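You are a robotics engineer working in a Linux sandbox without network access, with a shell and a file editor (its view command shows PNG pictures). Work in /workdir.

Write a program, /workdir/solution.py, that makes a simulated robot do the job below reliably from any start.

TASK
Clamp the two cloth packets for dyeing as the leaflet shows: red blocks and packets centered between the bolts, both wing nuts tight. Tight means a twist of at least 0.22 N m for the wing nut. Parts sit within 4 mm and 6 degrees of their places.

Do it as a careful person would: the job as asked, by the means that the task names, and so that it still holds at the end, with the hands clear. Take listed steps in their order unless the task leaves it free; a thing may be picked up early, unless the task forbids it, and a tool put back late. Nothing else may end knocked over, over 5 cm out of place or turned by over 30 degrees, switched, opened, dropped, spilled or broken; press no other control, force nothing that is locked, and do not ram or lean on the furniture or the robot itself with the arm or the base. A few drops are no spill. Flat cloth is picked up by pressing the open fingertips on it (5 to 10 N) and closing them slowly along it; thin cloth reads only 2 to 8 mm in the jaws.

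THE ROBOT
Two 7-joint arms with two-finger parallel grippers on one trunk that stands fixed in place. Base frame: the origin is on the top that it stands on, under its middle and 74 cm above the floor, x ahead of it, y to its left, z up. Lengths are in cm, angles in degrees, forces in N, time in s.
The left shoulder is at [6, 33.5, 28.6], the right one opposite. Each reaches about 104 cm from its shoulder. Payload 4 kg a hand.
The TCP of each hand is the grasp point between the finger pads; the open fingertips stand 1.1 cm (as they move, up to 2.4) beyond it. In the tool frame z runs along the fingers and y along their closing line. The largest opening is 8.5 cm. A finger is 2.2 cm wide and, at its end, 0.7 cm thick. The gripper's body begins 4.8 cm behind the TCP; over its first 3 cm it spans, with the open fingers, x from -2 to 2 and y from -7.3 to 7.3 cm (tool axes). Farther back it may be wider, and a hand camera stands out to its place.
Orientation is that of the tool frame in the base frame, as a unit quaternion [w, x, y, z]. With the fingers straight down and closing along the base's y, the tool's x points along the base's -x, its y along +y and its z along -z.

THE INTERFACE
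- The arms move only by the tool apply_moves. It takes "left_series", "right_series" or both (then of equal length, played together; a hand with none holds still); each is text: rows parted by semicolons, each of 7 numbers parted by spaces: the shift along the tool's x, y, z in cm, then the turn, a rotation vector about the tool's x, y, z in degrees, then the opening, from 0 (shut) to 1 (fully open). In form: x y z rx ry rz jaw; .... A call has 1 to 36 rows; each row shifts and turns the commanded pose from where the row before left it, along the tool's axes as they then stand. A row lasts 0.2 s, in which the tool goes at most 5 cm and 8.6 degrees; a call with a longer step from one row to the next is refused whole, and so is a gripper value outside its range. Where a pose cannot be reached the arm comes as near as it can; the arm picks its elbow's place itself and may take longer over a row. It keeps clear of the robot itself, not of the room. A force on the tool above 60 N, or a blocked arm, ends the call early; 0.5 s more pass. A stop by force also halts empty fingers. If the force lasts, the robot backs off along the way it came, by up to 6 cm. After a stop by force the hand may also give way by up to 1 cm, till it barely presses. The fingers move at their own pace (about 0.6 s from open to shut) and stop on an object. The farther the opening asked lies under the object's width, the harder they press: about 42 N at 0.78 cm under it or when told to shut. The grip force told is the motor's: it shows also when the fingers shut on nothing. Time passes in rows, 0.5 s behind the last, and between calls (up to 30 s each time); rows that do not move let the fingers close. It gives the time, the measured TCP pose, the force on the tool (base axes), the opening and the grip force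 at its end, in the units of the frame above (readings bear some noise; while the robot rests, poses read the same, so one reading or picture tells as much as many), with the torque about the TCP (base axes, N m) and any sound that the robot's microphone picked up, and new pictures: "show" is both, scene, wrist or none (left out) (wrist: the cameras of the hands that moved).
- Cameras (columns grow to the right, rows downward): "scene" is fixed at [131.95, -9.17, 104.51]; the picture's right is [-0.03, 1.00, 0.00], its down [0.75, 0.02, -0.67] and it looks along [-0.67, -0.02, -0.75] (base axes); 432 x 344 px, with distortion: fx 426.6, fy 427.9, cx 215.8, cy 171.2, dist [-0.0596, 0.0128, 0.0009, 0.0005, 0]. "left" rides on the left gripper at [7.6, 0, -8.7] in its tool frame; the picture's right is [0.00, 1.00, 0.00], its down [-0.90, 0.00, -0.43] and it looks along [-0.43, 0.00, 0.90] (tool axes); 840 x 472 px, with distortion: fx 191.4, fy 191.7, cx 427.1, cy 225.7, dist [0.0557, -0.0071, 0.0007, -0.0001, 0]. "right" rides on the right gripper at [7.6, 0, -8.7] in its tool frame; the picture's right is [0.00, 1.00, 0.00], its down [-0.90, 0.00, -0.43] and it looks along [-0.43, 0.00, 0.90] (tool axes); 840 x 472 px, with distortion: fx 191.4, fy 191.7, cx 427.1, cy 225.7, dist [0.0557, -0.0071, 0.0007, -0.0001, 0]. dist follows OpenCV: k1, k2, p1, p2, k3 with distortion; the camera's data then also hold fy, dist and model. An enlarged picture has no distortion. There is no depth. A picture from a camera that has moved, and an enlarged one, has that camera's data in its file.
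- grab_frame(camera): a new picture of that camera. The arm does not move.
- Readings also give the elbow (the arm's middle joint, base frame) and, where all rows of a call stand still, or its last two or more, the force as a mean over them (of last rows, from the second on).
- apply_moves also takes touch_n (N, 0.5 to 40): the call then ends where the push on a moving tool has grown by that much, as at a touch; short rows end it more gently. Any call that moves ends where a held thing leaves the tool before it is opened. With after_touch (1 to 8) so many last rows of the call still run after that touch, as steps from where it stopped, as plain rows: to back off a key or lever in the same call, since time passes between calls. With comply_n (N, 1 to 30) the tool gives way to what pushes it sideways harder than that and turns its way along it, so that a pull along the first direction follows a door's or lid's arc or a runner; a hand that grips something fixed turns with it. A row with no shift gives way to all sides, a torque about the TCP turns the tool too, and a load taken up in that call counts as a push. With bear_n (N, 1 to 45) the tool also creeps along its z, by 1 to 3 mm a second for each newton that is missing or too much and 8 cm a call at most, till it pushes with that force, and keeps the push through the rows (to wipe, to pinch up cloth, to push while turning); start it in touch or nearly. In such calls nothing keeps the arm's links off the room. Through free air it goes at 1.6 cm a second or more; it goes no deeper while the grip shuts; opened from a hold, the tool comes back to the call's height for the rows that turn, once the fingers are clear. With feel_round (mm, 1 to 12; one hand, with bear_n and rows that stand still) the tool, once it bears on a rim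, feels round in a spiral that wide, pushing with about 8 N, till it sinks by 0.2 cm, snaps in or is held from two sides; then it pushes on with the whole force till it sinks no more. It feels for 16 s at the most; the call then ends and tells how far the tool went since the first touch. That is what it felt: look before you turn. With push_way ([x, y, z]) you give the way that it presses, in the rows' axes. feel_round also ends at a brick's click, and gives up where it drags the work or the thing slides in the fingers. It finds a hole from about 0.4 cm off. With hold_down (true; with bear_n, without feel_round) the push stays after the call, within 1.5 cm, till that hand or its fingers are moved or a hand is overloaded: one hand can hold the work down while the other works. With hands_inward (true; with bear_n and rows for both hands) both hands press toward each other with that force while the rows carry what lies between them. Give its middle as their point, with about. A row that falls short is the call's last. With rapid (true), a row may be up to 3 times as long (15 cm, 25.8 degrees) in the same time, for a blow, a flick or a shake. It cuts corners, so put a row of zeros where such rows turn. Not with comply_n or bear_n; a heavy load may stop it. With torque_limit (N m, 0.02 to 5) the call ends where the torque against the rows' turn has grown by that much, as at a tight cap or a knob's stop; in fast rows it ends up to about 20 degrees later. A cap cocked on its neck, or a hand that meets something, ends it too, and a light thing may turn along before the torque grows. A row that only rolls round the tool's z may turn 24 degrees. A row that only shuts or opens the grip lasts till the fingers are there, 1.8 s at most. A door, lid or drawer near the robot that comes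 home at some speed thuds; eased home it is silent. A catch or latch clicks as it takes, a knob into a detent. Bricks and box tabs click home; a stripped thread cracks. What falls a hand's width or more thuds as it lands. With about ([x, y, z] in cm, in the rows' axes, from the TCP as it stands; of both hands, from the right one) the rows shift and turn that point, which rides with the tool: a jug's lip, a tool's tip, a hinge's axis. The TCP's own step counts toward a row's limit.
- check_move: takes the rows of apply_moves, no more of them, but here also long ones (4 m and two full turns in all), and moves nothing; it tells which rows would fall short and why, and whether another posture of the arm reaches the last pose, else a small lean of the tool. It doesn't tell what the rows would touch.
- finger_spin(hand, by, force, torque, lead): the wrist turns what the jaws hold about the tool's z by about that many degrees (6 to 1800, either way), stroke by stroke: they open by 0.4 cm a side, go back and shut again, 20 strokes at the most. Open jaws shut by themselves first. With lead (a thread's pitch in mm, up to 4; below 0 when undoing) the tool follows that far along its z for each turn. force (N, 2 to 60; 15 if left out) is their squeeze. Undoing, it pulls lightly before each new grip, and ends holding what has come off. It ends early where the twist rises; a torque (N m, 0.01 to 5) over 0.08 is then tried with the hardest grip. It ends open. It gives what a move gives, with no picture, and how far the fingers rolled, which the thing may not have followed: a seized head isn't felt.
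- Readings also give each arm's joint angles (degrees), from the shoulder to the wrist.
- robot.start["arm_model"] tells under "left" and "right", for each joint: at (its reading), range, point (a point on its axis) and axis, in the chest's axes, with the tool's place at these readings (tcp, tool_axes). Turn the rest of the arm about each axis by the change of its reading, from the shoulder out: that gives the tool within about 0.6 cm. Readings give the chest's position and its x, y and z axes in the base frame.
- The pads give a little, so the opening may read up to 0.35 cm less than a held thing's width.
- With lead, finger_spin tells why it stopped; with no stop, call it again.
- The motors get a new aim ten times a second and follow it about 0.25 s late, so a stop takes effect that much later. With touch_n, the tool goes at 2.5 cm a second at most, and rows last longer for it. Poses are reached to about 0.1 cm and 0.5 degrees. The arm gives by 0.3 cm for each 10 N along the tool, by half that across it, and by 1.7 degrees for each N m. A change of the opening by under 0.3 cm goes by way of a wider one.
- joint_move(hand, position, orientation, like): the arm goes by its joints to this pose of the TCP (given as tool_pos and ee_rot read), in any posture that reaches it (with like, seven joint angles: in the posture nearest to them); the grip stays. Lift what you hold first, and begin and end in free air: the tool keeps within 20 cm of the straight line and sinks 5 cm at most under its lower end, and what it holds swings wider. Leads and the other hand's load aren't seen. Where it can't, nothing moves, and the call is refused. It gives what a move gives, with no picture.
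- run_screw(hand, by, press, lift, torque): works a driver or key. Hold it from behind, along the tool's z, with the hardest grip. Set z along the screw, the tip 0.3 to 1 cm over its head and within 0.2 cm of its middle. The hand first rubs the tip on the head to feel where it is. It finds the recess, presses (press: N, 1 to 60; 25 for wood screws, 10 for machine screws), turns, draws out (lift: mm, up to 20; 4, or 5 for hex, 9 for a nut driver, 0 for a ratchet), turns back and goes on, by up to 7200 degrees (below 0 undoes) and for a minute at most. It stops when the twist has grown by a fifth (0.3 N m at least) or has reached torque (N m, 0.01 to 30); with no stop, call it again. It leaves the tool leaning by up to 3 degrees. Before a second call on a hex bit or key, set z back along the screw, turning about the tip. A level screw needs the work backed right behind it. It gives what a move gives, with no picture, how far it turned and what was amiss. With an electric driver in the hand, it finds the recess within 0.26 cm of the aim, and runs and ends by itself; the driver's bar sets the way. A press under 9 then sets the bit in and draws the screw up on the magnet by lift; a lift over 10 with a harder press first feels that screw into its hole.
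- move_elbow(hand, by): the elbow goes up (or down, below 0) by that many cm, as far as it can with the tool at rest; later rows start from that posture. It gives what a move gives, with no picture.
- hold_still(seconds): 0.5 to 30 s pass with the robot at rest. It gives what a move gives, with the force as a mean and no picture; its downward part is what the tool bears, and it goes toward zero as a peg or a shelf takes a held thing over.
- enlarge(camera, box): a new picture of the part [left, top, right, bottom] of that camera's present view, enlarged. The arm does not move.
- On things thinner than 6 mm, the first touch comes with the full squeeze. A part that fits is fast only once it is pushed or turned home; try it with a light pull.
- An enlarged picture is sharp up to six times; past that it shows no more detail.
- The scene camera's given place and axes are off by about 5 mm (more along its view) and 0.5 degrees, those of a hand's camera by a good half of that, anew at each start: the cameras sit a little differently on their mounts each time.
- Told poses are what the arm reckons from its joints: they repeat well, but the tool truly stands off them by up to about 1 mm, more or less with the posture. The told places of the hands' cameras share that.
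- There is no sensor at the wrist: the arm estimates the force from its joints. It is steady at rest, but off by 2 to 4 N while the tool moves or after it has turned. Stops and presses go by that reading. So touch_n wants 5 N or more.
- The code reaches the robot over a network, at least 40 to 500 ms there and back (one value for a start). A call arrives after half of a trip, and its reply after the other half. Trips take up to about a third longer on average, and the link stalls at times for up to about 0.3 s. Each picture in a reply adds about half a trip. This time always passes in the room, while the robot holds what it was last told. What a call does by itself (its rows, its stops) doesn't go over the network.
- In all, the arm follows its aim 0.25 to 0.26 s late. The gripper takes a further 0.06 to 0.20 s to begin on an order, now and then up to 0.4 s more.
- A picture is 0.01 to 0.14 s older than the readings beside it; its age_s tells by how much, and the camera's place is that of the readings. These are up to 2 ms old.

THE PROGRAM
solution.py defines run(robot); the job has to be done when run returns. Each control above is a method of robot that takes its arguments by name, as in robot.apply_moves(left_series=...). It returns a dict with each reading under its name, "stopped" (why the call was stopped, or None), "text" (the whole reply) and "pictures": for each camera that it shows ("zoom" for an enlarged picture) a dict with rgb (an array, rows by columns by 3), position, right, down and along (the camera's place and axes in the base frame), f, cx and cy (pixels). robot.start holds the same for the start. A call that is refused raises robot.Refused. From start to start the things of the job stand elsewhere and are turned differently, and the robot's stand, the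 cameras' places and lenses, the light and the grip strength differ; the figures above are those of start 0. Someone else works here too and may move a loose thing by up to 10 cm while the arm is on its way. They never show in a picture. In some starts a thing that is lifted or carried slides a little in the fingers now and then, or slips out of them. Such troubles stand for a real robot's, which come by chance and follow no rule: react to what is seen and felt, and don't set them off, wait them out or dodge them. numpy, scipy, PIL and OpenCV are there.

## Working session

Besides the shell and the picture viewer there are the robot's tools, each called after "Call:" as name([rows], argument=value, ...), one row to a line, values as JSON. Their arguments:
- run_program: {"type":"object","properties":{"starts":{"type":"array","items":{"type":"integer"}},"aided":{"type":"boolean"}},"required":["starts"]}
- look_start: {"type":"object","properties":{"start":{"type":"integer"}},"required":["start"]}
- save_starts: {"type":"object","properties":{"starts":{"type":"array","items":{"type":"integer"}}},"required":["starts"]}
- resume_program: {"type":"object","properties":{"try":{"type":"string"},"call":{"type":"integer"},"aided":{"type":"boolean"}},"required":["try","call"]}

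Start 0 reads:
t: 0.0
left_tool_pos: [43.89, 13.59, 27.81]
left_ee_rot: [0.0, 0.001, 1.0, 0.0]
left_force: [0.0, 0.0, 0.0]
left_wrist_torque: [0.0, 0.0, 0.0]
left_grip_width: 8.53
left_gripper_force: 0.0
left_joint angles: [-0.7, 22.3, -39.6, 89.7, 14.6, 73.3, 139.1]
left_elbow: [21.59, 33.89, 67.7]
right_tool_pos: [46.5, -28.25, 34.61]
right_ee_rot: [0.001, 0.001, 1.0, 0.001]
right_force: [0.0, 0.0, 0.0]
right_wrist_torque: [0.0, 0.0, 0.0]
right_grip_width: 8.53
right_gripper_force: 0.0
right_joint angles: [-39.3, 28.7, -74.5, 82.7, 27.5, 88.8, 146.3]
right_elbow: [20.6, -46.21, 65.81]
chest position: [0.02, 0.0, 28.59]
chest axes: [[1.0, -0.0002, 0.0], [0.0002, 1.0, 0.0], [0.0, 0.0, 1.0]]
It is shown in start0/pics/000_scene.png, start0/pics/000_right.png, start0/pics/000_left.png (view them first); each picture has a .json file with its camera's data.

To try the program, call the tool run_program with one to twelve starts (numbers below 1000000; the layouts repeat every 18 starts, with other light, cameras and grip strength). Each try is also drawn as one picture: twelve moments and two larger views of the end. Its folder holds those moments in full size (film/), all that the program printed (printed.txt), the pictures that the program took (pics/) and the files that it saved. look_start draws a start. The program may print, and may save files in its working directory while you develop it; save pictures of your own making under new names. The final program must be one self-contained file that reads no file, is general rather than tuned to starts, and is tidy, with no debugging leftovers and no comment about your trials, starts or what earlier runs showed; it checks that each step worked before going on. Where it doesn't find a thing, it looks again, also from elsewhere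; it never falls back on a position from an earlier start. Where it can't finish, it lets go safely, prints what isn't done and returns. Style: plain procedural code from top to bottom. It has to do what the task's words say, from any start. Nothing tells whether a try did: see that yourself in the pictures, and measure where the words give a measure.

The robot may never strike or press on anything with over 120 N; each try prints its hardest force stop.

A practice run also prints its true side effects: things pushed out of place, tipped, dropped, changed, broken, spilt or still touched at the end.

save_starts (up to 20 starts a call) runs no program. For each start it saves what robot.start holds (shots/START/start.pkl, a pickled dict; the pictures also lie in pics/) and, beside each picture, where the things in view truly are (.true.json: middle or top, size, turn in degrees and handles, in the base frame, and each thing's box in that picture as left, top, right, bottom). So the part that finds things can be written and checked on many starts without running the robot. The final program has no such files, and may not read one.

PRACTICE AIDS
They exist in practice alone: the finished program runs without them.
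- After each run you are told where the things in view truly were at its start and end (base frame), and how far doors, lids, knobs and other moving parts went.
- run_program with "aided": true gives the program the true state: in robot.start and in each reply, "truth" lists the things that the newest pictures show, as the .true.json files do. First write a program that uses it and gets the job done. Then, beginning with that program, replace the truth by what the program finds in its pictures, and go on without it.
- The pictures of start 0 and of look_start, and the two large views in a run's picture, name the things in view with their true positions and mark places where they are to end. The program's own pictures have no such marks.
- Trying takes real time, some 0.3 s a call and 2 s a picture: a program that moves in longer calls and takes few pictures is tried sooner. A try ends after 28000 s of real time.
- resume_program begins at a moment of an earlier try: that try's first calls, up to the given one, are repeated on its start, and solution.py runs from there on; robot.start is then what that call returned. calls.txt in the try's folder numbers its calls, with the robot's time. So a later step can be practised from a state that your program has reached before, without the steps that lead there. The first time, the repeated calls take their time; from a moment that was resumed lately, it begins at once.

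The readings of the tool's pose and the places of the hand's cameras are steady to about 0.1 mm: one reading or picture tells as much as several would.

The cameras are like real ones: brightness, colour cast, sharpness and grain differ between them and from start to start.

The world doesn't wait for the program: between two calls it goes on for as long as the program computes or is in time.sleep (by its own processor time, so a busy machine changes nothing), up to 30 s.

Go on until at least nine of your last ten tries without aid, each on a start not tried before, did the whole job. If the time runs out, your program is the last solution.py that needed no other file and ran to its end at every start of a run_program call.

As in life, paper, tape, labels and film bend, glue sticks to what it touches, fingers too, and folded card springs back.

```bash
cd /workdir; ls -laR . | head -50; cat start0/pics/*.json; nproc; free -g
```

```text
.:
total 16
drwxr-xr-x  4 agent agent 4096 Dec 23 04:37 .
drwxr-xr-x 22 root  root  4096 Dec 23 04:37 ..
drwxr-xr-x  2 agent agent 4096 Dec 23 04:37 pics
drwxr-xr-x  3 agent agent 4096 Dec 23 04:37 start0

./pics:
total 8
drwxr-xr-x 2 agent agent 4096 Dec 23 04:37 .
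drwxr-xr-x 4 agent agent 4096 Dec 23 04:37 ..

./start0:
total 12
drwxr-xr-x 3 agent agent 4096 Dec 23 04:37 .
drwxr-xr-x 4 agent agent 4096 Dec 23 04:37 ..
drwxr-xr-x 2 agent agent 4096 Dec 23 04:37 pics

./start0/pics:
total 1444
drwxr-xr-x 2 agent agent   4096 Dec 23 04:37 .
drwxr-xr-x 3 agent agent   4096 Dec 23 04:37 ..
-rw-r--r-- 1 agent agent    270 Jan  1  1970 000_left.json
-rw-r--r-- 1 agent agent 678422 Jan  1  1970 000_left.png
-rw-r--r-- 1 agent agent    271 Jan  1  1970 000_right.json
-rw-r--r-- 1 agent agent 543515 Jan  1  1970 000_right.png
-rw-r--r-- 1 agent agent    274 Jan  1  1970 000_scene.json
-rw-r--r-- 1 agent agent 229715 Jan  1  1970 000_scene.png
{"position": [36.34, 13.53, 36.54], "right": [0.0019, 1.0, 0.0005], "down": [0.9038, -0.0018, 0.428], "along": [0.428, -0.0004, -0.9038], "f": 191.4, "cx": 427.1, "cy": 225.7, "fy": 191.7, "dist": [0.0557, -0.0071, 0.0007, -0.0001, 0], "model": "radial", "age_s": 0.042}{"position": [38.7, -28.31, 43.19], "right": [0.0017, 1.0, 0.0028], "down": [0.9024, -0.0028, 0.4308], "along": [0.4309, 0.0017, -0.9024], "f": 191.4, "cx": 427.1, "cy": 225.7, "fy": 191.7, "dist": [0.0557, -0.0071, 0.0007, -0.0001, 0], "model": "radial", "age_s": 0.025}{"position": [131.95, -9.17, 104.51], "right": [-0.0328, 0.9995, 0.0], "down": [0.746, 0.0245, -0.6656], "along": [-0.6652, -0.0218, -0.7464], "f": 426.6, "cx": 215.8, "cy": 171.2, "fy": 427.9, "dist": [-0.0596, 0.0128, 0.0009, 0.0005, 0], "model": "radial", "age_s": 0.037}2
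               total        used        free      shared  buff/cache   available
Mem:               3           0           3           0           0           3
Swap:              0           0           0
```

View /workdir/start0/pics/000_scene.png

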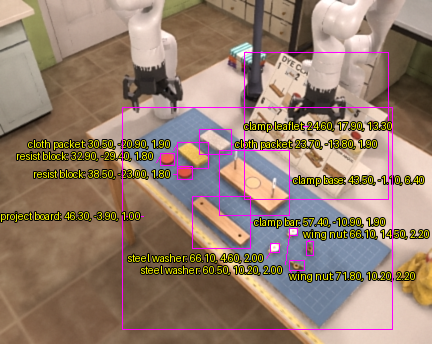

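View /workdir/start0/pics/000_right.png

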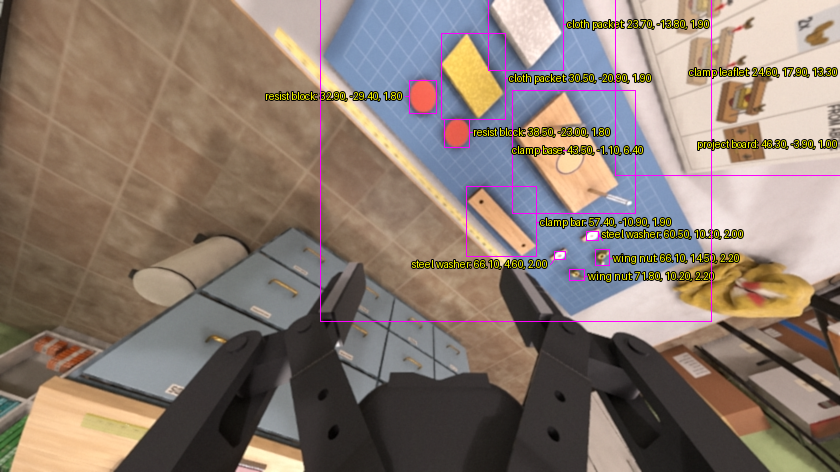

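View /workdir/start0/pics/000_left.png

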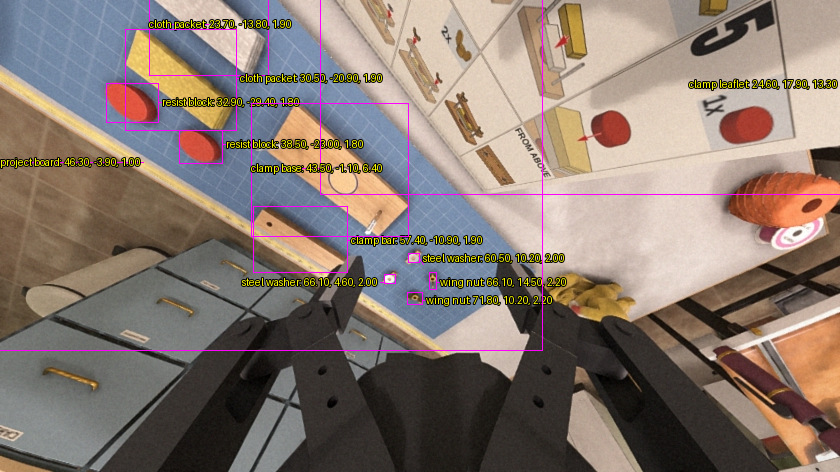

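Call:
save_starts(starts=[0,1,2,3,4,5,6,7,8,9,10,11,12,13,14,15,16,17])

```text
shots/0: start.pkl, pics/000_scene.true.json, pics/000_right.true.json, pics/000_left.true.json
shots/1: start.pkl, pics/000_scene.true.json, pics/000_right.true.json, pics/000_left.true.json
shots/2: start.pkl, pics/000_scene.true.json, pics/000_right.true.json, pics/000_left.true.json
shots/3: start.pkl, pics/000_scene.true.json, pics/000_right.true.json, pics/000_left.true.json
shots/4: start.pkl, pics/000_scene.true.json, pics/000_right.true.json, pics/000_left.true.json
shots/5: start.pkl, pics/000_scene.true.json, pics/000_right.true.json, pics/000_left.true.json
shots/6: start.pkl, pics/000_scene.true.json, pics/000_right.true.json, pics/000_left.true.json
shots/7: start.pkl, pics/000_scene.true.json, pics/000_right.true.json, pics/000_left.true.json
shots/8: start.pkl, pics/000_scene.true.json, pics/000_right.true.json, pics/000_left.true.json
shots/9: start.pkl, pics/000_scene.true.json, pics/000_right.true.json, pics/000_left.true.json
shots/10: start.pkl, pics/000_scene.true.json, pics/000_right.true.json, pics/000_left.true.json
shots/11: start.pkl, pics/000_scene.true.json, pics/000_right.true.json, pics/000_left.true.json
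shots/12: start.pkl, pics/000_scene.true.json, pics/000_right.true.json, pics/000_left.true.json
shots/13: start.pkl, pics/000_scene.true.json, pics/000_right.true.json, pics/000_left.true.json
shots/14: start.pkl, pics/000_scene.true.json, pics/000_right.true.json, pics/000_left.true.json
shots/15: start.pkl, pics/000_scene.true.json, pics/000_right.true.json, pics/000_left.true.json
shots/16: start.pkl, pics/000_scene.true.json, pics/000_right.true.json, pics/000_left.true.json
shots/17: start.pkl, pics/000_scene.true.json, pics/000_right.true.json, pics/000_left.true.json
```

```bash
cd /workdir; ls -R shots/0; cat shots/0/pics/000_scene.true.json; echo; python3 -c "
import pickle
d=pickle.load(open('shots/0/start.pkl','rb'))
for k,v in d.items():
    if k=='pictures':
        for c,p in v.items(): print(c,{a:(b.shape if hasattr(b,'shape') and a=='rgb' else b) for a,b in p.items()})
    else: print(repr(k),':',v)
"; python3 -c "import cv2,scipy,numpy,sys;print(cv2.__version__,scipy.__version__,numpy.__version__,sys.version)"; pip list 2>/dev/null
```

```text
shots/0:
pics
start.pkl

shots/0/pics:
000_left.json
000_left.png
000_left.true.json
000_right.json
000_right.png
000_right.true.json
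000_scene.json
000_scene.png
000_scene.true.json
{"time_s": 0.0, "things": [{"name": "resist block", "centre": [38.5, -23.0, 1.8], "size": [4.6, 4.6, 1.3], "yaw": 45.0, "tilt": 0, "foot_top_z": [1.1, 2.4], "box": [177, 166, 192, 179]}, {"name": "cloth packet", "centre": [23.7, -13.8, 1.9], "size": [10.4, 5.2, 1.6], "yaw": 48.0, "tilt": 0, "foot_top_z": [1.1, 2.7], "box": [199, 129, 231, 154]}, {"name": "cloth packet", "centre": [30.5, -20.9, 1.9], "size": [10.4, 5.2, 1.6], "yaw": -136.0, "tilt": 0, "foot_top_z": [1.1, 2.7], "box": [177, 142, 208, 168]}, {"name": "resist block", "centre": [32.9, -29.4, 1.8], "size": [4.6, 4.6, 1.3], "yaw": 45.0, "tilt": 0, "foot_top_z": [1.1, 2.4], "box": [160, 153, 174, 165]}, {"name": "clamp bar", "centre": [57.4, -10.9, 1.9], "size": [20.4, 4.0, 1.6], "yaw": 46.0, "tilt": 0, "foot_top_z": [1.1, 2.7], "box": [192, 196, 250, 248]}, {"name": "steel washer", "centre": [66.1, 4.6, 2.0], "size": [2.4, 2.4, 0.2], "yaw": 45.0, "tilt": 0, "foot_top_z": [1.9, 2.1], "box": [270, 243, 279, 252]}, {"name": "steel washer", "centre": [60.5, 10.2, 2.0], "size": [2.4, 2.4, 0.2], "yaw": 45.0, "tilt": 0, "foot_top_z": [1.9, 2.1], "box": [289, 228, 297, 235]}, {"name": "wing nut", "centre": [71.8, 10.2, 2.2], "size": [4.0, 1.6, 2.1], "yaw": 65.0, "tilt": 0, "foot_top_z": [1.1, 3.2], "box": [289, 260, 304, 270]}, {"name": "wing nut", "centre": [66.1, 14.5, 2.2], "size": [4.0, 1.6, 2.1], "yaw": -179.0, "tilt": 0, "foot_top_z": [1.1, 3.2], "box": [306, 241, 313, 255]}, {"name": "clamp leaflet", "centre": [24.6, 17.9, 13.3], "size": [42.0, 19.3, 26.5], "yaw": 42.0, "tilt": 0, "foot_top_z": [0.0, 26.5], "box": [244, 52, 388, 199]}, {"name": "clamp base", "centre": [43.5, -1.1, 6.4], "size": [22.0, 9.0, 10.7], "yaw": 45.0, "tilt": 0, "foot_top_z": [1.1, 11.8],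 "box": [219, 150, 289, 215]}, {"name": "project board", "centre": [46.3, -3.9, 1.0], "size": [86.0, 33.0, 1.9], "yaw": 45.0, "tilt": 0, "foot_top_z": [0.0, 1.9], "box": [122, 107, 392, 329]}]}
'stopped' : None
'text' : t: 0.0
left_tool_pos: [43.89, 13.59, 27.81]
left_ee_rot: [0.0, 0.001, 1.0, 0.0]
left_force: [0.0, 0.0, 0.0]
left_wrist_torque: [0.0, 0.0, 0.0]
left_grip_width: 8.53
left_gripper_force: 0.0
left_joint angles: [-0.7, 22.3, -39.6, 89.7, 14.6, 73.3, 139.1]
left_elbow: [21.59, 33.89, 67.7]
right_tool_pos: [46.5, -28.25, 34.61]
right_ee_rot: [0.001, 0.001, 1.0, 0.001]
right_force: [0.0, 0.0, 0.0]
right_wrist_torque: [0.0, 0.0, 0.0]
right_grip_width: 8.53
right_gripper_force: 0.0
right_joint angles: [-39.3, 28.7, -74.5, 82.7, 27.5, 88.8, 146.3]
right_elbow: [20.6, -46.21, 65.81]
chest position: [0.02, 0.0, 28.59]
chest axes: [[1.0, -0.0002, 0.0], [0.0002, 1.0, 0.0], [0.0, 0.0, 1.0]]
't' : 0.0
'left_tool_pos' : [43.89, 13.59, 27.81]
'left_ee_rot' : [0.0, 0.001, 1.0, 0.0]
'left_force' : [0.0, 0.0, 0.0]
'left_wrist_torque' : [0.0, 0.0, 0.0]
'left_grip_width' : 8.53
'left_gripper_force' : 0.0
'left_joint angles' : [-0.7, 22.3, -39.6, 89.7, 14.6, 73.3, 139.1]
'left_elbow' : [21.59, 33.89, 67.7]
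'right_tool_pos' : [46.5, -28.25, 34.61]
'right_ee_rot' : [0.001, 0.001, 1.0, 0.001]
'right_force' : [0.0, 0.0, 0.0]
'right_wrist_torque' : [0.0, 0.0, 0.0]
'right_grip_width' : 8.53
'right_gripper_force' : 0.0
'right_joint angles' : [-39.3, 28.7, -74.5, 82.7, 27.5, 88.8, 146.3]
'right_elbow' : [20.6, -46.21, 65.81]
'chest position' : [0.02, 0.0, 28.59]
'chest axes' : [[1.0, -0.0002, 0.0], [0.0002, 1.0, 0.0], [0.0, 0.0, 1.0]]
scene {'position': array([131.95,  -9.17, 104.51]), 'right': array([-0.0328,  0.9995,  0.    ]), 'down': array([ 0.746 ,  0.0245, -0.6656]), 'along': array([-0.6652, -0.0218, -0.7464]), 'f': 426.6, 'cx': 215.8, 'cy': 171.2, 'fy': 427.9, 'dist': array([-0.0596,  0.0128,  0.0009,  0.0005,  0.    ]), 'model': 'radial', 'age_s': 0.037, 'rgb': (344, 432, 3)}
right {'position': array([ 38.7 , -28.31,  43.19]), 'right': array([0.0017, 1.    , 0.0028]), 'down': array([ 0.9024, -0.0028,  0.4308]), 'along': array([ 0.4309,  0.0017, -0.9024]), 'f': 191.4, 'cx': 427.1, 'cy': 225.7, 'fy': 191.7, 'dist': array([ 0.0557, -0.0071,  0.0007, -0.0001,  0.    ]), 'model': 'radial', 'age_s': 0.025, 'rgb': (472, 840, 3)}
left {'position': array([36.34, 13.53, 36.54]), 'right': array([1.9e-03, 1.0e+00, 5.0e-04]), 'down': array([ 0.9038, -0.0018,  0.428 ]), 'along': array([ 4.280e-01, -4.000e-04, -9.038e-01]), 'f': 191.4, 'cx': 427.1, 'cy': 225.7, 'fy': 191.7, 'dist': array([ 0.0557, -0.0071,  0.0007, -0.0001,  0.    ]), 'model': 'radial', 'age_s': 0.042, 'rgb': (472, 840, 3)}
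'arm_model' : {'left': {'at': [-0.67, 22.31, -39.55, 89.72, 14.61, 73.29, 139.05], 'range': [[-175.0, 175.0], [-126.0, 126.0], [-175.0, 175.0], [2.0, 145.0], [-175.0, 175.0], [-117.0, 117.0], [-175.0, 175.0]], 'point': [[6.0, 33.0, -12.83], [5.99, 33.54, 0.0], [13.97, 34.27, 19.47], [21.59, 33.87, 39.08], [36.28, 20.27, 33.23], [43.92, 13.6, 30.18], [43.9, 13.59, 13.44]], 'axis': [[0.0, 0.0, -1.0], [-0.0117, 0.9999, 0.0], [0.3795, 0.0045, 0.9252], [0.5801, 0.7779, -0.2417], [0.7226, -0.6284, -0.2881], [0.6561, 0.7546, -0.0002], [-0.0005, 0.0002, -1.0]], 'slides': [False, False, False, False, False, False, False], 'tcp': [43.89, 13.6, -0.77], 'tool_axes': [[-1.0, 0.0011, 0.0005], [0.0011, 1.0, 0.0002], [-0.0005, 0.0002, -1.0]]}, 'right': {'at': [-39.27, 28.71, -74.46, 82.74, 27.53, 88.85, 146.29], 'range': [[-175.0, 175.0], [-126.0, 126.0], [-175.0, 175.0], [2.0, 145.0], [-175.0, 175.0], [-117.0, 117.0], [-175.0, 175.0]], 'point': [[6.0, -33.0, -12.83], [5.66, -33.42, 0.0], [13.08, -40.31, 18.46], [20.59, -46.23, 37.2], [37.63, -34.21, 37.15], [46.44, -28.33, 36.97], [46.47, -28.28, 20.22]], 'axis': [[0.0, 0.0, 1.0], [0.633, 0.7741, 0.0], [-0.3718, 0.304, -0.8771], [-0.4846, 0.7423, 0.4628], [-0.8324, -0.5539, 0.0168], [-0.5539, 0.8326, 0.0008], [-0.0023, -0.0024, 1.0]], 'slides': [False, False, False, False, False, False, False], 'tcp': [46.5, -28.24, 6.02], 'tool_axes': [[-1.0, 0.0013, -0.0023], [0.0013, 1.0, 0.0024], [0.0023, 0.0024, -1.0]]}}
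4.12.0 1.16.1 2.3.5 3.13.15 (main, Aug  5 2026, 12:25:43) [GCC 15.3.0]
```

```bash
cd /workdir; mkdir -p view; python3 -c "
import pickle,numpy as np
from PIL import Image
ims=[pickle.load(open(f'shots/{i}/start.pkl','rb'))['pictures']['scene']['rgb'] for i in range(18)]
for k in range(2):
    a=ims[k*9:k*9+9]
    Image.fromarray(np.vstack([np.hstack(a[r*3:r*3+3]) for r in range(3)])).save(f'view/scenes{k}.png')
"
```

```text
(no output)
```

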